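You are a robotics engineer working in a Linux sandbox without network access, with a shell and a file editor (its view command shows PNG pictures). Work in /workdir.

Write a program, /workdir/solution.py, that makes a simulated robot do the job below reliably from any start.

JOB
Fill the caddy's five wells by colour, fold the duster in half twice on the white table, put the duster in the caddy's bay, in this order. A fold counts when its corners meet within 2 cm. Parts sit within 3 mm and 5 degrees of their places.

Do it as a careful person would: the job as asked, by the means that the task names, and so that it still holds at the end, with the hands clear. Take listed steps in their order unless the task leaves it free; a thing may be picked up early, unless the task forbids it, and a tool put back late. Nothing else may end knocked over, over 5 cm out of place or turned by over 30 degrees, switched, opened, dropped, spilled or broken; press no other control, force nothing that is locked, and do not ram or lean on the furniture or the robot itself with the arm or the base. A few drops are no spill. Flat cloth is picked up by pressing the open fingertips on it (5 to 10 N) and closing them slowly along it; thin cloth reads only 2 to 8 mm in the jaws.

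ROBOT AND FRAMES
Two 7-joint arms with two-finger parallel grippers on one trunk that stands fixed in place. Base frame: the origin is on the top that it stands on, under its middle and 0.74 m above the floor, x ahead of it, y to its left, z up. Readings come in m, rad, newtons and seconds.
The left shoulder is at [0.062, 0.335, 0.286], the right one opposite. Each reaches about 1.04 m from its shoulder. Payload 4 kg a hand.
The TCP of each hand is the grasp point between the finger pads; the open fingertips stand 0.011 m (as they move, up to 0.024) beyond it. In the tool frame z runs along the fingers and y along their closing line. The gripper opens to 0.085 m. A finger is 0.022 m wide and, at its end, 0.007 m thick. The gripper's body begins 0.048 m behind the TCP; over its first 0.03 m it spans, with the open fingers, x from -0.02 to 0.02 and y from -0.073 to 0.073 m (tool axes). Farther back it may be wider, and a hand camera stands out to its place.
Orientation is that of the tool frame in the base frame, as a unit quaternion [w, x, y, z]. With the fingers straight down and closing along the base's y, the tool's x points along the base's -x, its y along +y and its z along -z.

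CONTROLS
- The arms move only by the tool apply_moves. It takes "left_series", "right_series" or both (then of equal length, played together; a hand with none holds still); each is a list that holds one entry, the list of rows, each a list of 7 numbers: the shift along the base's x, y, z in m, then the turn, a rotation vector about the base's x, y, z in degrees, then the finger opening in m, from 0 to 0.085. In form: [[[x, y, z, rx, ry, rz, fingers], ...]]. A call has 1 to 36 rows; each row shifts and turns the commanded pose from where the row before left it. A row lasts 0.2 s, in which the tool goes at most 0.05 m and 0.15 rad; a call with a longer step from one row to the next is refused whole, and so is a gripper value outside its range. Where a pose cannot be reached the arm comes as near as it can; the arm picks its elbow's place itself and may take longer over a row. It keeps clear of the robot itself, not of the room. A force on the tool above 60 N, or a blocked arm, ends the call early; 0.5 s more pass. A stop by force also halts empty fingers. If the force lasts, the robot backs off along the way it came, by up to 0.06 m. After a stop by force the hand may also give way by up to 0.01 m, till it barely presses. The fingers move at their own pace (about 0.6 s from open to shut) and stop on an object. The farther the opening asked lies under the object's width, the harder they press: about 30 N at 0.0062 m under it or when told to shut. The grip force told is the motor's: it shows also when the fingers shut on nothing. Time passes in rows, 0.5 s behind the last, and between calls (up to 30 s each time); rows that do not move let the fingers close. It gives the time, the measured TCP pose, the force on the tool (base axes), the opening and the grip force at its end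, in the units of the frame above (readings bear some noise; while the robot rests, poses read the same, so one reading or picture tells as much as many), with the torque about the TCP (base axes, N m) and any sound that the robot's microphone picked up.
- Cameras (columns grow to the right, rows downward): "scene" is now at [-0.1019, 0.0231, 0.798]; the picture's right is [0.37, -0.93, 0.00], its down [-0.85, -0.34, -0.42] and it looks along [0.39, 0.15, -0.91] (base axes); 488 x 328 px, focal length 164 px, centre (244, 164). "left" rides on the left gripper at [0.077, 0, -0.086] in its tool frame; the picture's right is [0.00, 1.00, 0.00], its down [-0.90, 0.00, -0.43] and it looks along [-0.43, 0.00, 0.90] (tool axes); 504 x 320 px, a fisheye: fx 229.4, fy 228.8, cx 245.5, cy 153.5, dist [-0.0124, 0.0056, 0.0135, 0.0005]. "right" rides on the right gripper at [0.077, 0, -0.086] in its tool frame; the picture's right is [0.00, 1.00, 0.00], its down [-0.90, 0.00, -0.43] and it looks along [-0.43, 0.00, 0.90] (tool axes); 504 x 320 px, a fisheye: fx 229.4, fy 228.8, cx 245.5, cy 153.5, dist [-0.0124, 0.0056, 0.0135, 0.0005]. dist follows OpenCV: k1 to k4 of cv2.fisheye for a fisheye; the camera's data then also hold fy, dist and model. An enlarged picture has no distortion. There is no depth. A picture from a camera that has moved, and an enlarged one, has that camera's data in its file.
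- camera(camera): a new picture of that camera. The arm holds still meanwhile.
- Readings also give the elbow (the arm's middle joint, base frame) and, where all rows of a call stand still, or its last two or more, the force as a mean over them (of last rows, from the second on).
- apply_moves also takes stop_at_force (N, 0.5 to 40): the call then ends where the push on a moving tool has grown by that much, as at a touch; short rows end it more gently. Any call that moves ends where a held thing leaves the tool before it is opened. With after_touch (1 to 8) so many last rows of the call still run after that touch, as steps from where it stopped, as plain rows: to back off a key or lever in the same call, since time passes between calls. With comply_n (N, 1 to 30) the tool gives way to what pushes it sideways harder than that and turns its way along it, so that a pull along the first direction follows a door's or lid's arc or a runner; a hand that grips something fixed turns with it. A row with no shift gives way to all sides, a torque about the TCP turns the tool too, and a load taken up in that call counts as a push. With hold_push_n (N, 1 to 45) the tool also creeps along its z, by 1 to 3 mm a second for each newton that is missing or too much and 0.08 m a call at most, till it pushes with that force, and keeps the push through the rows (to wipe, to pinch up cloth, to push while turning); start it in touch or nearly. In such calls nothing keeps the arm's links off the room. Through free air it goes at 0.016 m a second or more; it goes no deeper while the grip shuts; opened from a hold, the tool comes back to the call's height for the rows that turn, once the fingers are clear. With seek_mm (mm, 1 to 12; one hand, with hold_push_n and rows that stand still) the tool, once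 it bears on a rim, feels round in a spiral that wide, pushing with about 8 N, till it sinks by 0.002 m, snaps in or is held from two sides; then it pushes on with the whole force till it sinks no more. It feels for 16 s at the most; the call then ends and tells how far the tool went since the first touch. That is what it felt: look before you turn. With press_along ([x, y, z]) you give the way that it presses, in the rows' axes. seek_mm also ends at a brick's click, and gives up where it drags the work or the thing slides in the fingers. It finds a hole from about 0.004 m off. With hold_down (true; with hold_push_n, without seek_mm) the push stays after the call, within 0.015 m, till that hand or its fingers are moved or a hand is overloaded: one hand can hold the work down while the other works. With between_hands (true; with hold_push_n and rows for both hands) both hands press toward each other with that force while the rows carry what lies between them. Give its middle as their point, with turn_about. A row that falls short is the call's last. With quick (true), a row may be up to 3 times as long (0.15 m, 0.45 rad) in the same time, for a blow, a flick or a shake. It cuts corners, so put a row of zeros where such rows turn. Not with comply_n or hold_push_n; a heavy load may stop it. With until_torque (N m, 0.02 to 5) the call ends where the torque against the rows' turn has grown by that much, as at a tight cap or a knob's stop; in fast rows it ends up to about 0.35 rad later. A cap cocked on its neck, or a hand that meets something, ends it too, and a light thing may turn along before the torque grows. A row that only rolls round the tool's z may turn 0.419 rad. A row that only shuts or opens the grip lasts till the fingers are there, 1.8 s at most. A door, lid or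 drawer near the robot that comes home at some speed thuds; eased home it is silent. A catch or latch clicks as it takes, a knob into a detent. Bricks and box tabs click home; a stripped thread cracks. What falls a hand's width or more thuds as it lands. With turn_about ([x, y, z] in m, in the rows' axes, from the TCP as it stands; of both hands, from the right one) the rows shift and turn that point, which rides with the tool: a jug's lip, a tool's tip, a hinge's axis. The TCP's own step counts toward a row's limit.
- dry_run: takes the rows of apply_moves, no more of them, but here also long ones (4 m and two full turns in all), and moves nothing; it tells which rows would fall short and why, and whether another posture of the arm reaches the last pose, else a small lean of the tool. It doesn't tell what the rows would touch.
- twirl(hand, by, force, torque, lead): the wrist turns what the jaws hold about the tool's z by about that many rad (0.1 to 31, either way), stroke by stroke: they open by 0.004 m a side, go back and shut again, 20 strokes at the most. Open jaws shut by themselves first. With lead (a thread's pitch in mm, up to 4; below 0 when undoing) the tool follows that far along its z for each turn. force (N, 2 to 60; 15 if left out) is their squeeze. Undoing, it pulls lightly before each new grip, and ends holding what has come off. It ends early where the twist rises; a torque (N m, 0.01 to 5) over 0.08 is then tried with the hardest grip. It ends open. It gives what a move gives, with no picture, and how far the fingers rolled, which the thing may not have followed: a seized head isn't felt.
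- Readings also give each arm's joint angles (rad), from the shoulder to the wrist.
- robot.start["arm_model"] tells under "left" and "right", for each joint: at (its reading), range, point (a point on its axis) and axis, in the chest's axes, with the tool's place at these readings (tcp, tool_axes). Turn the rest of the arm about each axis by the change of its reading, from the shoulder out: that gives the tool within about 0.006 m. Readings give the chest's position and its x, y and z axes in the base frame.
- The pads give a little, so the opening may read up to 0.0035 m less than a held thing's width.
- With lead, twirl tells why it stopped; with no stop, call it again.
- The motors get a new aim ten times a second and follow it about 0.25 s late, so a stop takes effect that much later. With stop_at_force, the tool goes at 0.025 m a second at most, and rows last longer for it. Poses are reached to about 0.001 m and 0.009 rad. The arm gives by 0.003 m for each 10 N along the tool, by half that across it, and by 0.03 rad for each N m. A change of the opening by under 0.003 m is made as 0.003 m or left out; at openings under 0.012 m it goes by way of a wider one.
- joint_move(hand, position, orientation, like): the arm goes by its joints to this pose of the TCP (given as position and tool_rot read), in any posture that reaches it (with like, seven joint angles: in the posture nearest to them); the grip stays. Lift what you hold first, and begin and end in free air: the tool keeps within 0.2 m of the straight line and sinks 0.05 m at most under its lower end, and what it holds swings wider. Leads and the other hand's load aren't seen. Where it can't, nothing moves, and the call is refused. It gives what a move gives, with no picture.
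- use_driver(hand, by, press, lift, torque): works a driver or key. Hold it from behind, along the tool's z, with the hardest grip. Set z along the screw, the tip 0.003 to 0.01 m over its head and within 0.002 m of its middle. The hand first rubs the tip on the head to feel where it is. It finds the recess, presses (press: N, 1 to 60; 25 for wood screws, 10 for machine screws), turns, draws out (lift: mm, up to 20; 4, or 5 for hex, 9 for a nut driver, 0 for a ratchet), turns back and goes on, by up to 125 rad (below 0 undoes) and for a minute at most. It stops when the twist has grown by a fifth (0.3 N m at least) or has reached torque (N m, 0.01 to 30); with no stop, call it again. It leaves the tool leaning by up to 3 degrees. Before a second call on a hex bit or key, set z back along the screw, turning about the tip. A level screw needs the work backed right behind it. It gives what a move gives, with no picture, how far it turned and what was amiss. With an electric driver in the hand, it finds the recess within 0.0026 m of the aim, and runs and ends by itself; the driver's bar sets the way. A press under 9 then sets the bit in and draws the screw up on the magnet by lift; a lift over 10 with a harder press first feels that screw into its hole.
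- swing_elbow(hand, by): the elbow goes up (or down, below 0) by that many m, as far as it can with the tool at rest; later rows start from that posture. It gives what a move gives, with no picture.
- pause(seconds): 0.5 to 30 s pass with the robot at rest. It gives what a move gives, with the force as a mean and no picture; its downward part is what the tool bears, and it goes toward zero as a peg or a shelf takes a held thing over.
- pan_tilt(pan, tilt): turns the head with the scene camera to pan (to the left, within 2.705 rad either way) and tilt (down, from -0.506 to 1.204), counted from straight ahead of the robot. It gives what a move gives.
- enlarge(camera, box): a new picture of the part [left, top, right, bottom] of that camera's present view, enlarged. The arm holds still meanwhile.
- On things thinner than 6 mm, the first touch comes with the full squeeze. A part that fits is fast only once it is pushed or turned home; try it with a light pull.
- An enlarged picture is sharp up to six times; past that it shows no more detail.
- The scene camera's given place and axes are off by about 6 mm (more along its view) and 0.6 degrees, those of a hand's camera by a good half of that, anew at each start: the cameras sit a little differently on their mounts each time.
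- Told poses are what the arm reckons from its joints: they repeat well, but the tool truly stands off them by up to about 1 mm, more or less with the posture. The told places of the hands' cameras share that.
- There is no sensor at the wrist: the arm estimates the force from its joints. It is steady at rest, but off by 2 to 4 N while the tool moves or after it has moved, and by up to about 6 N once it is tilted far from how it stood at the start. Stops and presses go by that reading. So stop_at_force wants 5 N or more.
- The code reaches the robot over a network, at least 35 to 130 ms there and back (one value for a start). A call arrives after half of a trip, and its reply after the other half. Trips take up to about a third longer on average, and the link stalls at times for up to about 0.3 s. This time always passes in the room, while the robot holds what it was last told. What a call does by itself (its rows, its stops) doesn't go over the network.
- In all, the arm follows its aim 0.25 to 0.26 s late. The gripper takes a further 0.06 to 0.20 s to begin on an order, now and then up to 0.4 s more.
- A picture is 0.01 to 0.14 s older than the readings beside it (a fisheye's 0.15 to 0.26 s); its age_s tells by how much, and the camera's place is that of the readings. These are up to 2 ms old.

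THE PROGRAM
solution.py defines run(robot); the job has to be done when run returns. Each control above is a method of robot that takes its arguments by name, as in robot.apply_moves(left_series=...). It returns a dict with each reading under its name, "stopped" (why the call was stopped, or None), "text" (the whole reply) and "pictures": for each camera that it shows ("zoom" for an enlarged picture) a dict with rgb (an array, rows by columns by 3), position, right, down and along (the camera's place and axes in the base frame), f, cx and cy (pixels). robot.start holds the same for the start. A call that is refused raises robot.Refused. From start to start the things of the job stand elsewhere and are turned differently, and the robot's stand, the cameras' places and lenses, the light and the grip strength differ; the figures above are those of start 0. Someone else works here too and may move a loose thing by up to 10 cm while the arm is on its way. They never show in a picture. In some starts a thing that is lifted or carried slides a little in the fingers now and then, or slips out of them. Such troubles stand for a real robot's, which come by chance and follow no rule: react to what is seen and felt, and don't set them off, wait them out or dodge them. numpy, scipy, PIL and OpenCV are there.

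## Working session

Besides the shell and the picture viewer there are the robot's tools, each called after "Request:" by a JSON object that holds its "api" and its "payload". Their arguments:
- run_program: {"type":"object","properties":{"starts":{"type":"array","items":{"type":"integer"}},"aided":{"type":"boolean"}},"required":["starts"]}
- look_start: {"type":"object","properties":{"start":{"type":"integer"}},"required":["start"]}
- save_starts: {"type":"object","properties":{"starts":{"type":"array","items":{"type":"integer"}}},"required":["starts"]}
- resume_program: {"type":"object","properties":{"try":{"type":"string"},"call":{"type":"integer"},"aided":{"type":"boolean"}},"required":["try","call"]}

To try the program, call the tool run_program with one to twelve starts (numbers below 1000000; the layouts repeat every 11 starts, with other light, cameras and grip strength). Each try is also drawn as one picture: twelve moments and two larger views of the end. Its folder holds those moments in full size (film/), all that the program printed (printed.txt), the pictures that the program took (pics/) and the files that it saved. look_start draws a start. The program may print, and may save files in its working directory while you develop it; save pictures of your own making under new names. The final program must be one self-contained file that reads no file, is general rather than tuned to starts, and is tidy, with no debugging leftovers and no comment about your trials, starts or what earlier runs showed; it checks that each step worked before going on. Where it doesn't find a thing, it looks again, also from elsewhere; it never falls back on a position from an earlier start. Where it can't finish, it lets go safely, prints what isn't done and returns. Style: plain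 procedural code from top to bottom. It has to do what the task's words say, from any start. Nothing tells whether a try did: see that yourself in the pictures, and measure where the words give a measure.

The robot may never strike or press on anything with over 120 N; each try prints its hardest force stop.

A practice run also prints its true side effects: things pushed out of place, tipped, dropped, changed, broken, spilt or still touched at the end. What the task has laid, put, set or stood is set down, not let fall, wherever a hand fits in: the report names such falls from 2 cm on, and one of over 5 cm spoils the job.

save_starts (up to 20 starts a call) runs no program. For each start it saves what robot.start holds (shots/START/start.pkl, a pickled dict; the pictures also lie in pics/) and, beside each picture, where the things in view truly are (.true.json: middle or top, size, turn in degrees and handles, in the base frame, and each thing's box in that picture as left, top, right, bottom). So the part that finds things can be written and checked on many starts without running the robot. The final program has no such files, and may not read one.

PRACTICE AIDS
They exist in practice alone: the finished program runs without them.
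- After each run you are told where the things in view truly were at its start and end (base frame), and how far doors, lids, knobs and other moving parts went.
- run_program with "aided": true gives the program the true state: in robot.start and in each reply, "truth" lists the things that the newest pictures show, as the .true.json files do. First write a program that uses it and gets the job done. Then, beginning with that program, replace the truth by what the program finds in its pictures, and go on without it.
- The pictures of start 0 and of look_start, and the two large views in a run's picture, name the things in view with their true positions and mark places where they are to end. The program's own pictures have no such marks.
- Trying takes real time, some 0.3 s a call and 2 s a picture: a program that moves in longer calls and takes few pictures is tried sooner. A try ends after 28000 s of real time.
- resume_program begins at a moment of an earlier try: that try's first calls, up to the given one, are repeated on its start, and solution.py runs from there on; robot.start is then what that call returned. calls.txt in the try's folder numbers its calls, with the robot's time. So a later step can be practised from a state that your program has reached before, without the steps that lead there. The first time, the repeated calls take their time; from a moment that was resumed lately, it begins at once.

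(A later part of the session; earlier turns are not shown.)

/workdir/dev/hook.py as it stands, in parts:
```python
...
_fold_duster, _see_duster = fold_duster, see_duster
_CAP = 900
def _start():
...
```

```bash
cd /workdir && sed -i '$ d' src/z_run.py && tail -4 src/z_run.py && sed -i 's/^_CAP = 900/_CAP = 1400/' dev/hook.py && ./build.sh && cat src/g_duster.py && timeout 300 python3 dev/q6.py 083_start44 083_start52 2>&1 | tail -30
```

```text
    except (Stuck, robot.Refused) as trouble:
        steps = [f"the {part['colour']} well is not filled" for part in PARTS if part["colour"] not in S["filled"]]
        print(f"Not done: {', '.join(steps + ['the duster is not folded in the bay'])}. Why: {trouble}")
        let_go_safely()
2938 solution.py
# ---------------------------------------------------------------- seeing the duster

SIDE = 0.309
FINE = 0.001
PACE = 0.002  # from one point of a stretch of hem to the next


def duster_patch(pic, places, z):
    """Which of the places belong to the largest orange patch on the table."""
    orange = (from_above(pic, colour_map(pic, "orange"), places, z) > 0.5) & (places[..., 0] < S["edge"] + (0.01 if S["wall"] else 0.1))
    labels, count = ndimage.label(orange)
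    if not count:
        return orange
    return ndimage.binary_fill_holes(labels == 1 + np.argmax(np.bincount(labels[orange])[1:]))


def map_duster(pic, spots, z):
    """What the picture shows round the spots, seen from above: places, the duster's patch and its shade."""
    low, high = spots.min(0) - 0.04, spots.max(0) + 0.04
    places = np.dstack(np.meshgrid(np.arange(low[0], high[0], FINE), np.arange(low[1], high[1], FINE), indexing="ij"))
    shade = np.log(from_above(pic, pic["balanced"][..., 1], places, z, 1.0) + 0.02).astype(np.float32)
    seen = {"pic": pic, "level": z, "places": places, "patch": duster_patch(pic, places, z), "shade": shade}
    return dict(seen, corners=find_corners(seen))


def see_duster(z=0.002):
    """Maps the duster with the head's camera, or with a hand's where that can't see it."""
    for hand, place in [("scene", None)] + [(h, (0.2, y)) for y in (0, 0.3, -0.3) for h in HANDS]:
        if hand == "scene" or view(hand, at(place, 0), 0.45, 10, (0, 40, -40)):
            wide = look(hand, [[x, y, 0] for x in (-0.15, 0.65) for y in (-0.6, 0.6)] if hand == "scene" else None)
            spots = MAP[duster_patch(wide, MAP, z)]
            if len(spots) > 50:
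                close = look(hand, [around(spot, 0.03, z, z) for spot in spots[::5]])
                return map_duster(close, spots, z)
    raise Stuck("the duster was not found on the table")


def nudged(image, shift):
    """The map as seen shift (in cells) further on."""
    return cv2.warpAffine(image, np.array([[1, 0, -shift[1]], [0, 1, -shift[0]]], float), image.shape[::-1],
                          borderMode=cv2.BORDER_REPLICATE)


def along_line(image, way, first, last):
    """The map's mean from first to last cells along way."""
    steps = np.arange(first, last + 1, 2)
    return sum(nudged(image, way * step) for step in steps) / len(steps)


def read_map(seen, image, spots):
    return ndimage.map_coordinates(image, np.moveaxis((spots - seen["places"][0, 0]) / FINE, -1, 0), order=1, mode="nearest")


def free_depth(seen, tip, inward):
    """How far in from a corner's tip the cloth lies smooth."""
    depths = np.arange(0.018, 0.08, 0.002)
    spots = tip + depths[:, None, None] * inward + np.linspace(-0.006, 0.006, 5)[:, None] * left_of(inward)
    shade = read_map(seen, ndimage.gaussian_filter(seen["shade"], 1.5), spots)
    rough = ((np.abs(shade - np.median(shade[:4])) > 0.2) | (read_map(seen, seen["patch"] * 1.0, spots) < 0.5)).any(1)
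    return depths[np.argmax(rough)] if rough.any() else depths[-1]


def find_corners(seen):
    """The duster's corners that show, where two dark hems end at a right angle, the clearest first."""
    shade, patch = ndimage.gaussian_filter(seen["shade"], 0.8), seen["patch"].astype(np.float32)
    turns = np.arange(0, 360, 10)
    arms = np.zeros((2, len(turns)) + patch.shape, np.float32)
    for k, turn in enumerate(turns):
        way = toward(turn)
        across = left_of(way) * 5.5
        inner, outer = nudged(shade, across) - shade, nudged(shade, -across) - shade
        hem = np.clip(np.minimum(np.minimum(inner, outer + 0.08), 0.95 - inner) / 0.28, 0, 1) * patch * nudged(patch, across)
        for side, sign in enumerate((1, -1)):
            beyond = along_line(hem, sign * way, -15, -7)
            arms[side, (k + side * 18) % 36] = along_line(hem, sign * way, 7, 25) - 0.5 * beyond
    scores = np.array([np.minimum(arms[0], np.roll(arms[1], -spread, axis=0)) - 0.04 * abs(spread - 9) for spread in (8, 9, 10)])
    best = scores.max((0, 1))
    corners = []
    for i, j in np.argwhere((best == ndimage.maximum_filter(best, 21)) & (best > 0.45)):
        spread, k = np.unravel_index(np.argmax(scores[:, :, i, j]), scores.shape[:2])
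        inward = toward(turns[k] + 40 + 5 * spread)
        tip = seen["places"][i, j] - 0.0035 * inward
        outside = np.round([i, j] + 11 * toward(heading(inward) + np.array([-110, 110, 180])).T).astype(int)
        bare = 1 - patch[tuple(np.clip(outside, 0, np.array(patch.shape) - 1).T)].mean()
        if all(np.linalg.norm(tip - corner["tip"]) > 0.01 for corner in corners):
            corners.append({"tip": tip, "inward": inward, "clear": best[i, j], "bare": bare, "depth": free_depth(seen, tip, inward)})
    return sorted(corners, key=lambda corner: -corner["clear"])


def outline_of(seen):
    """The points of the duster's outline, the way into the cloth at each, and which lie on the dark hem."""
    contours, _ = cv2.findContours(seen["patch"].astype(np.uint8), cv2.RETR_EXTERNAL, cv2.CHAIN_APPROX_NONE)
    outline = seen["places"][0, 0] + max(contours, key=len)[:, 0, ::-1] * FINE
    inward = toward(heading((np.roll(outline, -8, axis=0) - np.roll(outline, 8, axis=0)).T) + 90).T
    shades = [read_map(seen, seen["shade"], outline + depth * inward) for depth in (0.002, 0.01)]
    return outline, inward, ndimage.median_filter(shades[1] - shades[0], 9, mode="wrap") > 0.22


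def hem_runs(seen):
    """The unbroken stretches of hem on the duster's outline, anticlockwise: points, ways along, and how far in it lies smooth."""
    outline = ndimage.gaussian_filter1d(outline_of(seen)[0], 2, axis=0, mode="wrap")
    length = np.append(0, np.cumsum(np.linalg.norm(np.diff(outline, axis=0), axis=1)))
    points = np.array([np.interp(np.arange(0, length[-1], PACE), length, column) for column in outline.T]).T
    ways = toward(heading((np.roll(points, -3, axis=0) - np.roll(points, 3, axis=0)).T)).T
    spots = points + np.arange(72)[:, None, None] * FINE * left_of(ways.T).T
    shade = read_map(seen, ndimage.gaussian_filter(seen["shade"], 0.6), spots)
    step = (shade[5:11] - shade[1:7] - np.abs(shade[9:15] - shade[5:11])).max(0)
    crossed = np.median(np.abs(np.roll(shade, 1, axis=1) - np.roll(shade, -1, axis=1))[8:16], axis=0) > 0.14
    bent = np.sum(np.roll(ways, 7, axis=0) * np.roll(ways, -7, axis=0), axis=1) < 0.62
    good = ndimage.median_filter(step > 0.17, 11, mode="wrap") & ~crossed & ~bent
    rough = (np.abs(shade[12:] - shade[9:-3]) > 0.16) | (read_map(seen, seen["patch"] * 1.0, spots[12:]) < 0.5)
    free = (10 + np.where(rough.any(0), rough.argmax(0), len(rough))) * FINE
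    order = np.roll(np.arange(len(good)), -np.argmin(good))
    labels, count = ndimage.label(good[order])
    runs = [order[labels == k + 1] for k in range(count)]
    return [{"points": points[run], "ways": ways[run], "free": free[run]} for run in runs if len(run) > 20]


def four_corners(seen, hemmed=False):
    """Where the sides of a four-sided patch meet, anticlockwise: the tip and the ways to the next and the last corner.

    With hemmed, only the hem counts as a side. A corner whose sides don't show is None.
    """
    outline, inward, hem = outline_of(seen)
    box = cv2.boxPoints(cv2.minAreaRect((outline * 1000).astype(np.float32))).astype(float) / 1000
    box = box[np.argsort(heading((box - box.mean(0)).T))]
    corners = []
    for k, rough in enumerate(box):
        sides, lines = [box[k - 3] - rough, box[k - 1] - rough], []
        for side, across in (sides, sides[::-1]):
            along, off = (outline - rough) @ unit(side), (outline - rough) @ unit(across)
            near = (along > 0.025) & (along < 0.48 * np.linalg.norm(side)) & (off < 0.045) & (inward @ unit(across) > 0.9)
            points = outline[near & (hem | (not hemmed))]
            if len(points) > 0.14 * np.linalg.norm(side) / FINE:
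                fit = cv2.fitLine((points * 1000).astype(np.float32), cv2.DIST_HUBER, 0, 0.01, 0.01).ravel().astype(float)
                lines.append((fit[:2] * np.sign(fit[:2] @ side), fit[2:] / 1000))
        if len(lines) < 2 or abs(lines[0][0] @ lines[1][0]) > 0.4:
            corners.append(None)
            continue
        tip = np.linalg.solve([left_of(way) for way, _ in lines], [left_of(way) @ point for way, point in lines])
        corners.append({"tip": tip, "ways": [way for way, _ in lines]})
    return corners


def judged(seen, tip, inward):
    """The corner that belongs at tip, with how it lies: flat, rough, or hidden under the cloth."""
    near = [(np.linalg.norm(corner["tip"] - tip), corner["clear"], corner["inward"] @ inward) for corner in seen["corners"]]
    outline, _, hem = outline_of(seen)
    apart = np.linalg.norm(outline - tip, axis=1)
    if any(off < 0.012 and clear > 0.9 and square_on > 0.9 for off, clear, square_on in near):
        lies, close = "flat", outline[apart < apart.min() + 0.015]
        tip = close[np.argsort(close @ inward)[:3]].mean(0)
    elif (any(off < 0.09 and clear > 0.8 or off < 0.007 for off, clear, _ in near)
          or hem[apart < apart.min() + 0.012].mean() > 0.8):
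        lies = "rough"
    else:
        lies = "hidden"
    return {"tip": tip, "inward": inward, "lies": lies}


def sheet_corners(seen):
    """The judged corners of a duster that lies nearly open, as far as their hems show."""
    corners = four_corners(seen, hemmed=True) if share_open(seen) > 0.85 else []
    return [judged(seen, corner["tip"], unit(sum(corner["ways"]))) for corner in corners if corner]


def creases_of(seen, tips):
    """The two pairs of facing edge middles, each with the way in from there, by which a flat duster can be folded."""
    outline, middles = outline_of(seen)[0], []
    for a, b in zip(tips, np.roll(tips, -1, axis=0)):
        middle, inward = (a + b) / 2, left_of(unit(b - a))
        near = outline[np.argsort(np.linalg.norm(outline - middle, axis=1))[:20]]
        middles.append({"spot": middle + inward * np.mean((near - middle) @ inward), "inward": inward})
    return sorted(zip(middles, middles[2:]), key=lambda pair: abs(pair[0]["inward"][0]))


def slackest(corners):
    """The two corners of the open duster that lie too close to each other by the most, and by how much."""
    tips = np.array([corner["tip"] for corner in corners])
    skew = np.linalg.norm(tips[0] - tips[2]) - np.linalg.norm(tips[1] - tips[3])
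    lacks = [(SIDE - side, k, k - 3) for k, side in enumerate(sides_of(tips))] + [(0.66 * skew, 1, 3), (-0.66 * skew, 0, 2)]
    lack, a, b = max(lacks)
    return [corners[a], corners[b]], lack


def sides_of(corners):
    return np.linalg.norm(np.roll(corners, -1, axis=0) - corners, axis=1)


def share_open(seen):
    return seen["patch"].sum() * (FINE / SIDE) ** 2


def unmoved(seen):
    """Whether the head's camera shows no cloth beside the place where the duster was seen."""
    if seen["pic"]["camera"] != "scene":
        return True
    spots = seen["places"][seen["patch"]][::400]
    places = square(spots.mean(0), 0.33, 0.002)
    pic = look("scene", [around(spot, 0.07) for spot in spots])
    now, before = (from_above(p, colour_map(p, "orange"), places, 0.002) > 0.5 for p in (pic, seen["pic"]))
    value = from_above(pic, pic["hsv"][..., 2], places, 0.002)
    now &= value > 0.5 * np.median(value[before])
    new = now & ~ndimage.binary_dilation(before, iterations=2) & (places[..., 0] < S["edge"] - 0.005)
    new &= ndimage.binary_propagation(now & before, mask=now)
    trace("unmoved", new.sum(), now.sum())
    return new.sum() < 60


def folded_corners(seen, way):
    """The corners of the folded duster, anticlockwise, first the two of the side that faces way; None if it isn't four-sided."""
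    corners = four_corners(seen)
    if None in corners:
        return None
    tips = np.array([corner["tip"] for corner in corners])
    return np.roll(tips, -np.argmax((tips + np.roll(tips, -1, axis=0)) @ way), axis=0)


def moved(corners, place, turn, share=1.0):
    """The corners on that share of the way on which their middle goes to place and they turn."""
    middle = corners.mean(0)
    return middle + share * (place - middle) + turned(corners - middle, share * turn)


def refitted(seen, corners, usable):
    """The corners of the folded duster, moved to fit the usable points of its outline; None if they don't."""
    def misses(shift):
        tips = moved(corners, shift[:2], shift[2])
        return np.min([to_segment(outline, a, b) for a, b in zip(tips, np.roll(tips, 1, axis=0))], axis=0)

    outline = outline_of(seen)[0][::3]
    outline = outline[usable(outline)]
    if len(outline) < 40:
        return None
    best = optimize.least_squares(misses, [*corners.mean(0), 0], loss="soft_l1", f_scale=0.002, x_scale=[0.001, 0.001, 0.3]).x
    trace("refit", best, np.percentile(misses(best), [50, 85, 100]), moved(corners, best[:2], best[2]).round(3).tolist())
    return moved(corners, best[:2], best[2]) if np.percentile(misses(best), 85) < 0.006 else None


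def found_again(seen, corners):
    """The corners of the folded duster, which may have been slid and may hang over the table's edge; None if its shape has changed."""
    return refitted(seen, moved(corners, seen["places"][seen["patch"]].mean(0), 0), lambda points: beyond_edges(points) < -0.008)


def dragged(corners, out):
    """The corners of the folded duster, which is held on the side of out, going by the part of it that still lies flat."""
    limit = (corners @ out).min() + 0.1
    seen = map_duster(look("scene", [around(corner, 0.05) for corner in corners]), corners, 0.005)
    tips = refitted(seen, corners, lambda points: points @ out < limit) if seen["patch"].any() else None
    return corners if tips is None else tips


def layer_gap(seen, corner):
    """How far apart the tips of the layers look at the pack's free corner. The top layer's ends where a hem or a crease begins."""
    places, patch, out = seen["places"], seen["patch"], -corner["inward"]
    red, green = (from_above(seen["pic"], seen["pic"]["balanced"][..., k], places, seen["level"]) + 0.002 for k in (0, 1))
    tint, smooth = ndimage.gaussian_filter(green / red, 0.6), ndimage.gaussian_gradient_magnitude(np.log(red + 0.02), 1.2) < 0.05
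    inner = patch & (np.linalg.norm(places - corner["tip"] + 0.075 * out, axis=2) < 0.02)
    if not inner.any():
        return np.inf
    hem = patch & (tint < np.median(tint[patch]) - 0.04)
    labels, _ = ndimage.label(ndimage.binary_opening(patch & smooth & ~hem))
    top, cloth = places[labels == 1 + np.argmax(np.bincount(labels[inner], minlength=2)[1:])], places[patch]
    end = top[np.argsort(top @ out)[-3:]].mean(0)
    hemmed = all(np.sum(np.linalg.norm(places[hem] - end - turned(0.014 * out, turn), axis=1) < 0.007) > 15 for turn in (-118, 118))
    tips = [end + 0.007 * out] + [cloth[np.argmax(cloth @ turned(out, turn))] for turn in (-32, 32)]
    trace("tips", np.array(tips).round(4).tolist(), hemmed)
    return cdist(tips, tips).max() if hemmed and cdist(tips, [corner["tip"]]).min() < 0.025 else np.inf


def corner_gap(seen, corner):
    """The gap between the layers' tips as a hand's camera sees it aslant from outside, so that standing up counts too."""
    tip, z = corner["tip"], seen["level"]
    middle = tip + 0.025 * corner["inward"]
    for off, hand in itertools.product((180, 150, 210, 120, 240), sorted(HANDS, key=lambda hand: np.linalg.norm(S["shoulder"][hand][:2] - tip))):
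        if view(hand, at(tip, z), 0.22, 30, [heading(corner["inward"]) + off - heading(tip - S["shoulder"][hand][:2])]):
            seen = map_duster(look(hand, around(middle, 0.075, z, z)), around(middle, 0.02)[:, :2], z)
            break
    gap = layer_gap(seen, corner)
    trace("gap", gap, hand, off, tip, corner["inward"])
    return gap


    taken 0.0035
    fold 2
    second left [0.418 0.456] [0. 1.] 55 0 55
closed 0 [0.353 0.163]
    gap 0.02 left 180 [0.353 0.163] [0.707 0.707]
    iron [array([0.353, 0.163])] 0.034
    gap 0.02 left 180 [0.353 0.163] [0.707 0.707]
    slide left [0.43 0.24] [0.433 0.395] -90.0
 slide True 0.1
[  0.408   0.441   0.043  -0.      0.    -55.      0.085] [ 0.408  0.346  0.239 -0.     0.     0.     0.   ]
    taken 0.0035
    fold 3 55 0
    bite 0.034
    pass (array([ 0.33 ,  0.017,  0.257, 90.   , 45.   ,  0.   ,  0.   ]), array([  0.33 ,  -0.025,   0.284, -90.   ,  15.   ,   0.   ,   0.   ]))
    passed 0.0035
    over the bay [-0.709 -0.705] 0.0035 [  0.023  -0.637   0.043 -34.45   10.545  45.993   0.   ]
[-0.709 -0.705] 1.3
    slide left [0.43 0.24] [0.432 0.395] 90.0
 slide True 1.4
[  0.458   0.441   0.043  -0.      0.    -55.      0.085] [ 0.458  0.346  0.239 -0.     0.     0.     0.   ]
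    taken 0.0035
    fold 3 55 0
    bite 0.034
    pass (array([  0.33 ,   0.017,   0.257, -90.   , -45.   ,  -0.   ,   0.   ]), array([  0.33 ,  -0.025,   0.284, -90.   ,  15.   ,   0.   ,   0.   ]))
    passed 0.0035
    over the bay [-0.709 -0.705] 0.0035 [  0.023  -0.637   0.043 -34.45   10.545  45.993   0.   ]
[-0.709 -0.705] 1.4
    gap 0.02 right 180 [ 0.001 -0.65 ] [0.709 0.705]
    iron [array([ 0.001, -0.65 ])] 0.046
    gap 0.02 right 180 [ 0.001 -0.65 ] [0.709 0.705]
```

Request:
{"api": "run_program", "payload": {"starts": [55,56,57,58,59,60,61,62,63,64,65,68], "aided": true}}

```text
start 55: the program ran to its end; ended at 1787 s after 1046 calls; force stops 0; side effects: none; picture: runs/084_start55/film.png
truly, at the start (base frame, m): glue stick middle [0.2, -0.156, 0.046], turned 148.0 degrees; oil bottle middle [0.321, -0.166, 0.044], turned 172.0 degrees; nozzle tube middle [0.341, 0.064, 0.031], turned -173.0 degrees; paste bottle middle [0.297, 0.059, 0.035], turned 175.0 degrees; grease pot middle [0.155, -0.233, 0.025], turned 61.0 degrees; duster middle [0.21, 0.152, 0.023], its own corners [[0.247, 0.157, 0.001], [0.182, 0.23, 0.001], [0.243, 0.175, 0.001], [0.152, 0.025, 0.001]], 18% lying open; white table top [0.09, 0.2, 0.0], turned -90.0 degrees; caddy's bay top [0.273, 0.525, 0.004], turned -90.0 degrees; care caddy middle [0.24, 0.525, 0.011], turned 90.0 degrees
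truly, at the end (base frame, m): glue stick middle [0.138, 0.437, 0.05], turned -52.0 degrees; oil bottle middle [0.139, 0.482, 0.048], turned -56.0 degrees; nozzle tube middle [0.139, 0.523, 0.035], turned -85.0 degrees; paste bottle middle [0.139, 0.564, 0.039], turned -52.0 degrees; grease pot middle [0.139, 0.609, 0.029], turned 172.0 degrees; duster middle [0.211, 0.01, 0.007], its own corners [[0.117, 0.107, 0.001], [0.153, -0.004, 0.009], [0.304, -0.084, 0.001], [0.378, 0.075, 0.013]], 61% lying open; white table top [0.09, 0.2, 0.0], turned -90.0 degrees; caddy's bay top [0.276, 0.526, 0.004], turned -90.0 degrees; care caddy middle [0.243, 0.526, 0.011], turned 90.0 degrees
Not done: the duster is not folded in the bay. Why: practice time is up

start 56: the program ran to its end; ended at 1680 s after 990 calls; force stops 0; side effects: none; picture: runs/084_start56/film.png
truly, at the start (base frame, m): glue stick middle [0.164, -0.013, 0.046], turned -62.0 degrees; oil bottle middle [0.273, -0.199, 0.044], turned -73.0 degrees; nozzle tube middle [0.386, 0.027, 0.031], turned 91.0 degrees; paste bottle middle [0.239, -0.145, 0.035], turned 139.0 degrees; grease pot middle [0.345, -0.156, 0.025], turned 98.0 degrees; duster middle [0.313, 0.157, 0.023], its own corners [[0.365, 0.163, 0.001], [0.3, 0.26, 0.001], [0.365, 0.179, 0.041], [0.243, 0.056, 0.001]], 20% lying open; white table top [0.14, 0.2, 0.0], turned -90.0 degrees; caddy's bay top [0.322, 0.525, 0.004], turned -90.0 degrees; care caddy middle [0.29, 0.525, 0.011], turned 90.0 degrees
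truly, at the end (base frame, m): glue stick middle [0.183, 0.439, 0.05], turned 56.0 degrees; grease pot middle [0.183, 0.609, 0.029], turned -113.0 degrees; duster middle [0.274, 0.059, 0.002], its own corners [[0.378, 0.252, 0.007], [0.46, -0.048, 0.001], [0.177, -0.131, 0.001], [0.091, 0.153, 0.013]], 97% lying open; white table top [0.14, 0.2, 0.0], turned -90.0 degrees; caddy's bay top [0.321, 0.526, 0.004], turned -90.0 degrees; care caddy middle [0.289, 0.526, 0.011], turned 90.0 degrees
Not done: the duster is not folded in the bay. Why: practice time is up

start 57: the program ran to its end; ended at 1667 s after 889 calls; force stops 0; side effects: none; picture: runs/084_start57/film.png
truly, at the start (base frame, m): glue stick middle [0.101, 0.189, 0.046], turned -61.0 degrees; oil bottle middle [0.393, -0.032, 0.044], turned 77.0 degrees; nozzle tube middle [0.083, 0.021, 0.031], turned 101.0 degrees; paste bottle middle [0.193, 0.009, 0.035], turned 27.0 degrees; grease pot middle [0.304, 0.18, 0.025], turned 8.0 degrees; duster middle [0.121, -0.193, 0.019], its own corners [[0.087, -0.216, 0.001], [0.179, -0.256, 0.001], [0.076, -0.241, 0.001], [0.1, -0.056, 0.001]], 21% lying open; white table top [0.26, -0.25, 0.0], turned 90.0 degrees; caddy's bay top [0.078, -0.575, 0.004], turned 90.0 degrees; leaflet middle [0.429, -0.343, 0.133], turned -80.0 degrees; care caddy middle [0.11, -0.575, 0.011], turned -90.0 degrees
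truly, at the end (base frame, m): glue stick middle [0.216, -0.487, 0.05], turned -84.0 degrees; oil bottle middle [0.216, -0.53, 0.048], turned -39.0 degrees; nozzle tube middle [0.216, -0.571, 0.035], turned 1.0 degrees; paste bottle middle [0.216, -0.613, 0.039], turned 4.0 degrees; grease pot middle [0.216, -0.658, 0.029], turned 4.0 degrees; duster middle [0.406, 0.255, 0.002], its own corners [[0.54, 0.08, 0.015], [0.235, 0.12, 0.003], [0.271, 0.429, 0.009], [0.573, 0.384, 0.012]], 98% lying open; white table top [0.26, -0.25, 0.0], turned 90.0 degrees; caddy's bay top [0.078, -0.575, 0.004], turned 90.0 degrees; leaflet middle [0.429, -0.343, 0.133], turned -80.0 degrees
Not done: the duster is not folded in the bay. Why: practice time is up

start 58: the program ran to its end; ended at 1668 s after 903 calls; force stops 0; side effects: none; picture: runs/084_start58/film.png
truly, at the start (base frame, m): glue stick middle [0.175, -0.187, 0.046], turned -120.0 degrees; oil bottle middle [0.348, -0.262, 0.044], turned -55.0 degrees; nozzle tube middle [0.2, -0.097, 0.031], turned 152.0 degrees; paste bottle middle [0.142, -0.119, 0.035], turned 180.0 degrees; grease pot middle [0.17, -0.031, 0.025], turned -135.0 degrees; duster middle [0.239, 0.192, 0.022], its own corners [[0.286, 0.185, 0.001], [0.235, 0.277, 0.001], [0.283, 0.231, 0.066], [0.191, 0.05, 0.001]], 20% lying open; white table top [0.09, 0.2, 0.0], turned -90.0 degrees; caddy's bay top [0.272, 0.525, 0.004], turned -90.0 degrees; care caddy middle [0.24, 0.525, 0.011], turned 90.0 degrees
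truly, at the end (base frame, m): glue stick middle [0.133, 0.438, 0.05], turned 48.0 degrees; grease pot middle [0.133, 0.609, 0.029], turned 29.0 degrees; duster middle [0.206, 0.069, 0.002], its own corners [[0.317, 0.258, 0.001], [0.395, -0.045, 0.01], [0.092, -0.123, 0.003], [0.034, 0.169, 0.001]], 99% lying open; white table top [0.09, 0.2, 0.0], turned -90.0 degrees; caddy's bay top [0.272, 0.526, 0.004], turned -90.0 degrees; care caddy middle [0.239, 0.526, 0.011], turned 90.0 degrees
Not done: the duster is not folded in the bay. Why: practice time is up

start 59: the program ran to its end; ended at 887 s after 558 calls; force stops 0; side effects: none; picture: runs/084_start59/film.png
truly, at the start (base frame, m): glue stick middle [0.225, -0.04, 0.046], turned -166.0 degrees; oil bottle middle [0.364, 0.069, 0.044], turned -101.0 degrees; nozzle tube middle [0.066, -0.2, 0.031], turned 100.0 degrees; paste bottle middle [0.392, -0.232, 0.035], turned -137.0 degrees; grease pot middle [0.186, 0.043, 0.025], turned 23.0 degrees; duster middle [0.295, 0.25, 0.021], its own corners [[0.33, 0.266, 0.001], [0.254, 0.355, 0.001], [0.351, 0.279, 0.001], [0.233, 0.134, 0.001]], 24% lying open; white table top [0.14, 0.25, 0.0], turned -90.0 degrees; caddy's bay top [0.322, 0.575, 0.004], turned -90.0 degrees; care caddy middle [0.29, 0.575, 0.011], turned 90.0 degrees
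truly, at the end (base frame, m): glue stick middle [0.187, 0.482, 0.05], turned -10.0 degrees; oil bottle middle [0.186, 0.524, 0.048], turned 14.0 degrees; nozzle tube middle [0.186, 0.567, 0.035], turned 160.0 degrees; paste bottle middle [0.185, 0.607, 0.039], turned -61.0 degrees; grease pot middle [0.185, 0.652, 0.029], turned 165.0 degrees; duster middle [0.33, 0.584, 0.008], its own corners [[0.413, 0.654, 0.013], [0.401, 0.661, 0.005], [0.403, 0.659, 0.006], [0.407, 0.657, 0.013]], 27% lying open; white table top [0.14, 0.25, 0.0], turned -90.0 degrees; caddy's bay top [0.323, 0.572, 0.004], turned -89.0 degrees; care caddy middle [0.291, 0.572, 0.011], turned 91.0 degrees

start 60: the program ran to its end; ended at 1350 s after 768 calls; force stops 0; side effects: none; picture: runs/084_start60/film.png
truly, at the start (base frame, m): glue stick middle [0.399, -0.113, 0.046], turned 24.0 degrees; oil bottle middle [0.136, -0.067, 0.044], turned 113.0 degrees; nozzle tube middle [0.057, -0.186, 0.031], turned -156.0 degrees; paste bottle middle [0.291, -0.051, 0.035], turned 125.0 degrees; grease pot middle [0.36, -0.196, 0.025], turned 2.0 degrees; duster middle [0.194, 0.183, 0.02], its own corners [[0.241, 0.183, 0.001], [0.206, 0.267, 0.001], [0.252, 0.182, 0.009], [0.159, 0.054, 0.001]], 22% lying open; white table top [0.09, 0.2, 0.0], turned -90.0 degrees; caddy's bay top [0.273, 0.525, 0.004], turned -90.0 degrees; care caddy middle [0.24, 0.525, 0.011], turned 90.0 degrees
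truly, at the end (base frame, m): glue stick middle [0.134, 0.438, 0.05], turned 122.0 degrees; oil bottle middle [0.134, 0.481, 0.048], turned -78.0 degrees; nozzle tube middle [0.134, 0.523, 0.035], turned -111.0 degrees; paste bottle middle [0.134, 0.563, 0.039], turned -86.0 degrees; grease pot middle [0.134, 0.609, 0.029], turned 152.0 degrees; duster middle [0.287, 0.547, 0.009], its own corners [[0.366, 0.619, 0.012], [0.36, 0.613, 0.013], [0.358, 0.622, 0.005], [0.359, 0.623, 0.007]], 25% lying open; white table top [0.09, 0.2, 0.0], turned -90.0 degrees; caddy's bay top [0.272, 0.525, 0.004], turned -90.0 degrees; care caddy middle [0.24, 0.526, 0.011], turned 90.0 degrees

start 61: the program ran to its end; ended at 420 s after 360 calls; force stops 0; side effects: none; picture: runs/084_start61/film.png
truly, at the start (base frame, m): glue stick middle [0.192, -0.19, 0.046], turned -105.0 degrees; oil bottle middle [0.142, -0.022, 0.044], turned 65.0 degrees; nozzle tube middle [0.192, -0.247, 0.031], turned 102.0 degrees; paste bottle middle [0.303, -0.017, 0.035], turned 100.0 degrees; grease pot middle [0.247, -0.221, 0.025], turned -171.0 degrees; duster middle [0.189, 0.199, 0.027], its own corners [[0.253, 0.183, 0.004], [0.197, 0.267, 0.001], [0.245, 0.222, 0.059], [0.17, 0.071, 0.001]], 21% lying open; white table top [0.09, 0.2, 0.0], turned -90.0 degrees; caddy's bay top [0.272, 0.525, 0.004], turned -90.0 degrees; care caddy middle [0.24, 0.525, 0.011], turned 90.0 degrees
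truly, at the end (base frame, m): glue stick middle [0.137, 0.439, 0.05], turned -45.0 degrees; oil bottle middle [0.136, 0.482, 0.048], turned -128.0 degrees; nozzle tube middle [0.137, 0.523, 0.035], turned -101.0 degrees; paste bottle middle [0.019, -0.253, 0.012], turned 55.0 degrees; grease pot middle [0.247, -0.221, 0.025], turned -171.0 degrees; duster middle [0.189, 0.199, 0.027], its own corners [[0.253, 0.183, 0.004], [0.197, 0.267, 0.001], [0.245, 0.222, 0.059], [0.17, 0.071, 0.001]], 21% lying open; white table top [0.09, 0.2, 0.0], turned -90.0 degrees; caddy's bay top [0.274, 0.526, 0.004], turned -90.0 degrees; care caddy middle [0.242, 0.526, 0.011], turned 90.0 degrees
Not done: the red well is not filled, the blue well is not filled, the duster is not folded in the bay. Why: the paste bottle did not get into its well

start 62: the program ran to its end; ended at 1687 s after 940 calls; force stops 0; side effects: none; picture: runs/084_start62/film.png
truly, at the start (base frame, m): glue stick middle [0.264, -0.217, 0.046], turned 178.0 degrees; oil bottle middle [0.276, -0.042, 0.044], turned 107.0 degrees; nozzle tube middle [0.12, -0.145, 0.031], turned 101.0 degrees; paste bottle middle [0.344, -0.031, 0.035], turned 20.0 degrees; grease pot middle [0.243, -0.106, 0.025], turned -117.0 degrees; duster middle [0.244, 0.222, 0.019], its own corners [[0.285, 0.235, 0.001], [0.192, 0.279, 0.001], [0.274, 0.278, 0.025], [0.281, 0.085, 0.001]], 21% lying open; white table top [0.09, 0.2, 0.0], turned -90.0 degrees; caddy's bay top [0.273, 0.525, 0.004], turned -90.0 degrees; care caddy middle [0.24, 0.525, 0.011], turned 90.0 degrees
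truly, at the end (base frame, m): glue stick middle [0.135, 0.436, 0.05], turned -81.0 degrees; oil bottle middle [0.135, 0.48, 0.048], turned 169.0 degrees; nozzle tube middle [0.135, 0.522, 0.035], turned -171.0 degrees; paste bottle middle [0.135, 0.561, 0.039], turned 162.0 degrees; grease pot middle [0.134, 0.607, 0.029], turned 37.0 degrees; duster middle [0.223, 0.012, 0.006], its own corners [[0.094, -0.057, 0.001], [0.351, -0.147, 0.015], [0.345, 0.147, 0.001], [0.15, 0.116, 0.001]], 77% lying open; white table top [0.09, 0.2, 0.0], turned -90.0 degrees; caddy's bay top [0.273, 0.525, 0.004], turned -90.0 degrees; care caddy middle [0.24, 0.525, 0.011], turned 90.0 degrees
Not done: the duster is not folded in the bay. Why: practice time is up

start 63: the program ran to its end; ended at 1696 s after 971 calls; force stops 0; side effects: none; picture: runs/084_start63/film.png
truly, at the start (base frame, m): glue stick middle [0.052, 0.071, 0.046], turned -71.0 degrees; oil bottle middle [0.038, -0.105, 0.044], turned -138.0 degrees; nozzle tube middle [0.018, 0.173, 0.031], turned 85.0 degrees; paste bottle middle [0.144, 0.093, 0.035], turned 139.0 degrees; grease pot middle [0.166, 0.221, 0.025], turned -125.0 degrees; duster middle [0.181, -0.198, 0.018], its own corners [[0.146, -0.193, 0.001], [0.191, -0.289, 0.001], [0.112, -0.189, 0.016], [0.256, -0.068, 0.001]], 21% lying open; white table top [0.26, -0.25, 0.0], turned 90.0 degrees; caddy's bay top [0.078, -0.575, 0.004], turned 90.0 degrees; leaflet middle [0.414, -0.446, 0.133], turned -83.0 degrees
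truly, at the end (base frame, m): glue stick middle [0.215, -0.487, 0.05], turned 138.0 degrees; oil bottle middle [0.215, -0.532, 0.048], turned 112.0 degrees; nozzle tube middle [0.215, -0.574, 0.035], turned 34.0 degrees; paste bottle middle [0.215, -0.614, 0.039], turned 123.0 degrees; grease pot middle [0.214, -0.659, 0.029], turned -169.0 degrees; duster middle [0.378, 0.265, 0.002], its own corners [[0.531, 0.424, 0.006], [0.225, 0.417, 0.001], [0.218, 0.111, 0.001], [0.533, 0.114, 0.002]], 97% lying open; white table top [0.26, -0.25, 0.0], turned 90.0 degrees; caddy's bay top [0.078, -0.576, 0.004], turned 90.0 degrees; leaflet middle [0.413, -0.454, 0.133], turned -82.0 degrees
Not done: the duster is not folded in the bay. Why: practice time is up

start 64: the program ran to its end; ended at 1668 s after 922 calls; force stops 0; side effects: none; picture: runs/084_start64/film.png
truly, at the start (base frame, m): glue stick middle [0.407, 0.006, 0.046], turned 58.0 degrees; oil bottle middle [0.279, 0.029, 0.044], turned 135.0 degrees; nozzle tube middle [0.089, 0.097, 0.031], turned -44.0 degrees; paste bottle middle [0.116, -0.143, 0.035], turned -83.0 degrees; grease pot middle [0.224, -0.139, 0.025], turned -49.0 degrees; duster middle [0.305, 0.26, 0.019], its own corners [[0.35, 0.271, 0.001], [0.277, 0.361, 0.001], [0.365, 0.286, 0.018], [0.252, 0.136, 0.001]], 22% lying open; white table top [0.14, 0.3, 0.0], turned -90.0 degrees; caddy's bay top [0.323, 0.625, 0.004], turned -90.0 degrees; care caddy middle [0.29, 0.625, 0.011], turned 90.0 degrees
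truly, at the end (base frame, m): glue stick middle [0.191, 0.533, 0.05], turned -169.0 degrees; oil bottle middle [0.19, 0.576, 0.048], turned -79.0 degrees; grease pot middle [0.189, 0.703, 0.029], turned 112.0 degrees; duster middle [0.297, -0.122, 0.01], its own corners [[0.416, -0.133, 0.008], [0.35, -0.117, 0.001], [0.329, -0.138, 0.001], [0.399, -0.14, 0.011]], 28% lying open; white table top [0.14, 0.3, 0.0], turned -90.0 degrees; caddy's bay top [0.327, 0.623, 0.004], turned -89.0 degrees; care caddy middle [0.294, 0.622, 0.011], turned 91.0 degrees
Not done: the duster is not folded in the bay. Why: practice time is up

start 65: the program ran to its end; ended at 504 s after 321 calls; force stops 0; side effects: none; picture: runs/084_start65/film.png
truly, at the start (base frame, m): glue stick middle [0.096, 0.21, 0.046], turned -122.0 degrees; oil bottle middle [0.022, 0.089, 0.044], turned -69.0 degrees; nozzle tube middle [0.336, 0.059, 0.031], turned -142.0 degrees; paste bottle middle [0.186, 0.105, 0.035], turned 133.0 degrees; grease pot middle [0.304, -0.061, 0.025], turned -121.0 degrees; duster middle [0.165, -0.214, 0.019], its own corners [[0.135, -0.237, 0.001], [0.222, -0.288, 0.001], [0.116, -0.268, 0.001], [0.118, -0.106, 0.001]], 21% lying open; white table top [0.26, -0.25, 0.0], turned 90.0 degrees; caddy's bay top [0.078, -0.575, 0.004], turned 90.0 degrees; leaflet middle [0.41, -0.47, 0.133], turned -82.0 degrees; care caddy middle [0.11, -0.575, 0.011], turned -90.0 degrees
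truly, at the end (base frame, m): glue stick middle [0.215, -0.486, 0.05], turned -147.0 degrees; oil bottle middle [0.215, -0.531, 0.048], turned 138.0 degrees; nozzle tube middle [0.215, -0.572, 0.035], turned -149.0 degrees; paste bottle middle [0.216, -0.613, 0.039], turned 122.0 degrees; grease pot middle [0.215, -0.658, 0.029], turned -124.0 degrees; duster middle [0.384, 0.009, 0.004], its own corners [[0.534, 0.082, 0.012], [0.507, -0.117, 0.001], [0.225, -0.136, 0.001], [0.279, 0.11, 0.004]], 83% lying open; white table top [0.26, -0.25, 0.0], turned 90.0 degrees; caddy's bay top [0.078, -0.575, 0.004], turned 90.0 degrees
Not done: the duster is not folded in the bay. Why: the left arm can't get out of the way

start 68: the program ran to its end; ended at 1710 s after 905 calls; force stops 0; side effects: none; picture: runs/084_start68/film.png
truly, at the start (base frame, m): glue stick middle [0.101, 0.189, 0.046], turned -61.0 degrees; oil bottle middle [0.393, -0.032, 0.044], turned 77.0 degrees; paste bottle middle [0.193, 0.009, 0.035], turned 27.0 degrees; grease pot middle [0.304, 0.18, 0.025], turned 8.0 degrees; duster middle [0.121, -0.193, 0.019], its own corners [[0.087, -0.216, 0.001], [0.179, -0.256, 0.001], [0.076, -0.241, 0.001], [0.1, -0.056, 0.001]], 21% lying open; white table top [0.26, -0.25, 0.0], turned 90.0 degrees; caddy's bay top [0.078, -0.575, 0.004], turned 90.0 degrees; leaflet middle [0.429, -0.343, 0.133], turned -80.0 degrees; care caddy middle [0.11, -0.575, 0.011], turned -90.0 degrees
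truly, at the end (base frame, m): glue stick middle [0.215, -0.487, 0.05], turned -86.0 degrees; oil bottle middle [0.216, -0.531, 0.048], turned -25.0 degrees; nozzle tube middle [0.216, -0.572, 0.035], turned 0.0 degrees; paste bottle middle [0.215, -0.613, 0.039], turned 3.0 degrees; grease pot middle [0.215, -0.658, 0.029], turned 3.0 degrees; duster middle [0.389, 0.211, 0.012], its own corners [[0.369, 0.047, 0.001], [0.381, 0.252, 0.005], [0.484, 0.265, 0.001], [0.362, 0.112, 0.009]], 39% lying open; white table top [0.26, -0.25, 0.0], turned 90.0 degrees; caddy's bay top [0.077, -0.575, 0.004], turned 90.0 degrees; leaflet middle [0.429, -0.343, 0.133], turned -80.0 degrees
Not done: the duster is not folded in the bay. Why: practice time is up
```

```bash
cd /workdir && for s in 55 56 57 58 59 60 62 63 64 68; do echo "=== $s"; grep -E "\] (fold|neat|gap|extra|in bay|STOP|hard to park|second|pass|slide) ?" runs/084_start$s/log.txt | cut -c1-130; done
```

```text
=== 55
[80 106s] STOP apply_moves stopped in row 3 (left hand): it sank and bears again, or is held from two sides; the commanded pose is
[99 128s] STOP apply_moves stopped in row 10 (left hand): the held thing left the tool; the commanded pose is now the measured one
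[126 161s] STOP apply_moves stopped in row 15 (left hand): the held thing left the tool; the commanded pose is now the measured on
[457 707s] fold 1
[481 758s] neat 1 [0.3211 0.1388 0.3256 0.1333] 0.4895
[481 758s] slide right [ 0.3207 -0.    ] [ 0.3616 -0.3612] 2.0821
[757 1313s] STOP apply_moves stopped in row 3 (left hand): the held thing left the tool; the commanded pose is now the measured on
[834 1447s] fold 1
[857 1488s] neat 1 [0.3155 0.1538 0.3147 0.1522] 0.513
[857 1488s] slide right [0.3208 0.0024] [ 0.3603 -0.3653] -0.806
[880 1525s] fold 2
[880 1525s] second right [ 0.368 -0.507] [-0.0028 -1.    ] 55 0 55
[892 1545s] neat 2 [0.1698 0.1581 0.1612 0.1546] 0.2716
[896 1551s] gap 0.0117 right 180 [ 0.4412 -0.216 ] [-0.707  -0.7073]
[900 1554s] extra -50 inf
[904 1558s] extra 50 0.0104
[912 1569s] slide right [ 0.3621 -0.295 ] [ 0.3709 -0.2293] -21.5458
[936 1607s] fold 3 55 -15
[950 1634s] neat 2 [0.155  0.1631 0.1531 0.1588] 0.2622
[950 1634s] in bay 1.0 [-0.0014 -0.0082]
[954 1639s] gap 0.029 left 180 [0.349  0.5988] [-0.7181 -0.6959]
[958 1642s] extra -50 0.0233
[962 1646s] extra 50 0.0326
[972 1662s] gap 0.0262 left 180 [0.349  0.5988] [-0.7181 -0.6959]
[976 1665s] extra -50 0.0283
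[980 1670s] extra 50 0.0262
=== 56
=== 57
[263 390s] STOP apply_moves stopped in row 1 (right hand): the held thing left the tool; the commanded pose is now the measured on
[380 617s] STOP apply_moves stopped in row 3 (left hand): the held thing left the tool; the commanded pose is now the measured one
[668 1231s] hard to park right [ 0.531  -0.0171  0.155  47.029  -0.0184  0.6168  0.07  ]
[859 1610s] hard to park left [ 0.5199  0.1315  0.155  47.0294  0.0409  0.7676  0.07  ]
=== 58
[266 423s] hard to park left [  0.2029   0.1543   0.1628 180.     -40.      20.       0.03  ]
[534 958s] STOP apply_moves stopped in row 3 (right hand): the held thing left the tool; the commanded pose is now the measured on
[620 1104s] fold 1
[643 1147s] neat 1 [0.3115 0.1569 0.3177 0.1536] 0.5173
[643 1147s] slide right [ 0.3215 -0.0015] [ 0.3601 -0.3648] 1.0124
[666 1183s] fold 2
[666 1183s] second right [ 0.3681 -0.5061] [-0.0078 -1.    ] 55 0 55
[678 1204s] neat 2 [0.1743 0.1555 0.1493 0.1529] 0.2657
[682 1211s] gap inf right 180 [ 0.4382 -0.2052] [-0.6851 -0.7285]
[686 1214s] extra -50 0.0182
[690 1219s] extra 50 0.0188
[755 1344s] STOP apply_moves stopped in row 25 (left hand): the held thing left the tool; the commanded pose is now the measured o
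=== 59
[212 282s] STOP apply_moves stopped in row 3 (right hand): the held thing left the tool; the commanded pose is now the measured on
[356 581s] STOP apply_moves stopped in row 3 (right hand): the held thing left the tool; the commanded pose is now the measured on
[387 632s] fold 1
[410 680s] neat 1 [0.3131 0.1563 0.3142 0.158 ] 0.5218
[410 680s] slide right [0.37   0.0027] [ 0.3674 -0.3162] -0.3272
[434 716s] fold 2
[434 716s] second right [ 0.3843 -0.4573] [ 0.0238 -0.9997] 55 0 55
[447 738s] neat 2 [0.1631 0.1571 0.1608 0.1574] 0.2694
[451 744s] gap 0.0161 right 180 [ 0.4458 -0.1571] [-0.6935 -0.7205]
[455 748s] extra -50 0.0133
[459 752s] extra 50 0.0163
[469 768s] gap 0.0115 right 180 [ 0.4458 -0.1571] [-0.6935 -0.7205]
[473 771s] extra -50 0.0089
[477 775s] extra 50 0.0148
[485 785s] slide right [ 0.3641 -0.2299] [ 0.42   -0.2208] -21.8133
[508 817s] fold 3 45 -15
[522 845s] neat 2 [0.1573 0.1568 0.1571 0.1546] 0.2592
[522 845s] in bay 1.0 [-0.0041 -0.005 ]
[526 849s] gap 0.0163 left 180 [0.4004 0.6425] [-0.7356 -0.6775]
[530 852s] extra -50 0.0106
[534 856s] extra 50 0.0199
[544 871s] gap 0.0122 left 180 [0.4004 0.6425] [-0.7356 -0.6775]
[548 875s] extra -50 0.0086
[552 879s] extra 50 0.0173
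=== 60
[236 328s] STOP apply_moves stopped in row 3 (left hand): the held thing left the tool; the commanded pose is now the measured one
[423 765s] STOP apply_moves stopped in row 3 (left hand): the held thing left the tool; the commanded pose is now the measured one
[429 777s] STOP apply_moves stopped in row 3 (left hand): the held thing left the tool; the commanded pose is now the measured one
[472 864s] STOP apply_moves stopped in row 3 (left hand): the held thing left the tool; the commanded pose is now the measured one
[488 891s] STOP apply_moves stopped in row 3 (left hand): the held thing left the tool; the commanded pose is now the measured one
[616 1122s] fold 1
[639 1166s] neat 1 [0.3157 0.1519 0.3114 0.1585] 0.5178
[639 1166s] slide right [ 0.3213 -0.0017] [ 0.3676 -0.3663] -1.2028
[662 1202s] fold 2
[662 1202s] second right [ 0.3761 -0.507 ] [ 0.0006 -1.    ] 55 0 55
[674 1222s] neat 2 [0.1635 0.156  0.1661 0.1588] 0.2734
[678 1228s] gap 0.0137 right 180 [ 0.4514 -0.212 ] [-0.7336 -0.6796]
[682 1232s] extra -50 0.0116
[686 1236s] extra 50 0.0154
[694 1246s] slide right [ 0.3673 -0.2897] [ 0.3682 -0.2306] -19.0417
[717 1279s] fold 3 55 -15
[731 1305s] neat 2 [0.1458 0.1464 0.1572 0.1579] 0.2482
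[731 1305s] in bay 1.0 [-0.001  -0.0092]
[735 1310s] gap 0.0179 left 180 [0.344  0.6031] [-0.7151 -0.699 ]
[739 1313s] extra -50 0.0148
[743 1318s] extra 50 0.0173
[753 1333s] gap 0.0153 left 180 [0.344  0.6031] [-0.7151 -0.699 ]
[757 1336s] extra -50 0.0119
[761 1341s] extra 50 0.0155
=== 62
[427 702s] fold 1
[450 749s] neat 1 [0.3121 0.146  0.3165 0.1538] 0.506
[450 749s] slide right [0.3184 0.0041] [ 0.368  -0.3656] -1.3809
[473 786s] fold 2
[473 786s] second right [ 0.3754 -0.5071] [-0.0118 -0.9999] 55 0 55
[485 807s] neat 2 [0.1715 0.1559 0.1572 0.1545] 0.268
[489 814s] gap 0.0134 right 180 [ 0.4452 -0.208 ] [-0.6958 -0.7183]
[493 817s] extra -50 0.0123
[497 822s] extra 50 0.013
[505 832s] slide right [ 0.3702 -0.2861] [ 0.3734 -0.2275] -22.6612
[528 864s] fold 3 55 -15
[542 890s] neat 2 [0.1577 0.1558 0.1581 0.1553] 0.261
[542 890s] in bay 1.0 [ 0.0033 -0.0045]
[546 895s] gap 0.0147 left 180 [0.3523 0.598 ] [-0.7671 -0.6416]
[550 898s] extra -50 0.0133
[554 903s] extra 50 0.0153
[564 919s] gap 0.0877 left 180 [0.3523 0.598 ] [-0.7671 -0.6416]
[568 922s] extra -50 0.0761
[572 926s] extra 50 0.0912
=== 63
[495 844s] hard to park left [ 0.5227  0.1328  0.155  45.0285  0.0801  0.4052  0.07  ]
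[585 1023s] hard to park left [ 0.5276  0.1302  0.155  45.1341  0.0179  0.2555  0.07  ]
[659 1154s] fold 1
[685 1208s] neat 1 [0.3157 0.1601 0.3142 0.155 ] 0.5231
[685 1208s] slide left [0.4357 0.1302] [0.4401 0.3177] 1.3529
[708 1241s] fold 2
[708 1241s] second left [0.4266 0.459 ] [0.0003 1.    ] 55 0 55
[721 1263s] neat 2 [0.1578 0.1587 0.1602 0.1582] 0.2656
[725 1271s] gap 0.0221 left 180 [0.3614 0.1584] [0.6931 0.7208]
[729 1275s] extra -50 0.0229
[733 1279s] extra 50 0.0173
[743 1294s] gap 0.0142 left 180 [0.3614 0.1584] [0.6931 0.7208]
[747 1298s] extra -50 0.0142
[751 1302s] extra 50 0.0103
[760 1313s] slide left [0.4149 0.2204] [0.4147 0.3961] -90.4889
[775 1335s] slide left [0.4085 0.3914] [0.4047 0.3961] -0.8258
[798 1364s] fold 3 55 0
[800 1368s] pass (array([ 0.33 ,  0.017,  0.257, 90.   , 45.   ,  0.   ,  0.   ]), array([  0.33  ,  -0.0283,   0.2765, -90.    , 
[810 1390s] passed 0.0042
[833 1424s] neat 2 [0.172  0.1536 0.1389 0.1511] 0.2543
[833 1424s] in bay 1.0 [-0.0146  0.002 ]
[837 1428s] gap 0.0375 right 180 [-0.004  -0.6458] [0.6425 0.7663]
[841 1431s] extra -50 0.0295
[845 1437s] extra 50 0.02
[931 1616s] hard to park left [  0.5342   0.1002   0.155  -45.0295   0.204   -0.7046   0.07  ]
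[933 1619s] hard to park right [   0.5377   -0.1125    0.1542 -134.8453   -0.132   -10.7472    0.07  ]
=== 64
[333 553s] STOP apply_moves stopped in row 3 (right hand): the held thing left the tool; the commanded pose is now the measured on
[380 633s] fold 1
[403 681s] neat 1 [0.3193 0.1556 0.3308 0.1585] 0.5233
[830 1512s] fold 1
[853 1558s] neat 1 [0.315  0.1561 0.3175 0.1576] 0.5255
[853 1558s] slide right [ 0.3769 -0.0037] [ 0.38   -0.2646] -0.7297
[876 1593s] fold 2
[876 1593s] second right [ 0.3928 -0.407 ] [-0.0019 -1.    ] 55 0 55
[889 1614s] neat 2 [0.1751 0.1516 0.159  0.158 ] 0.2695
=== 68
[310 479s] STOP apply_moves stopped in row 29 (left hand): the held thing left the tool; the commanded pose is now the measured on
[366 594s] STOP apply_moves stopped in row 3 (right hand): the held thing left the tool; the commanded pose is now the measured on
[413 695s] STOP apply_moves stopped in row 22 (left hand): the held thing left the tool; the commanded pose is now the measured on
[463 796s] STOP apply_moves stopped in row 22 (right hand): the held thing left the tool; the commanded pose is now the measured o
[581 1028s] STOP apply_moves stopped in row 3 (left hand): the held thing left the tool; the commanded pose is now the measured on
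[736 1372s] hard to park left [  0.2522   0.0114   0.1544 135.323    0.1744   9.4762   0.07  ]
```

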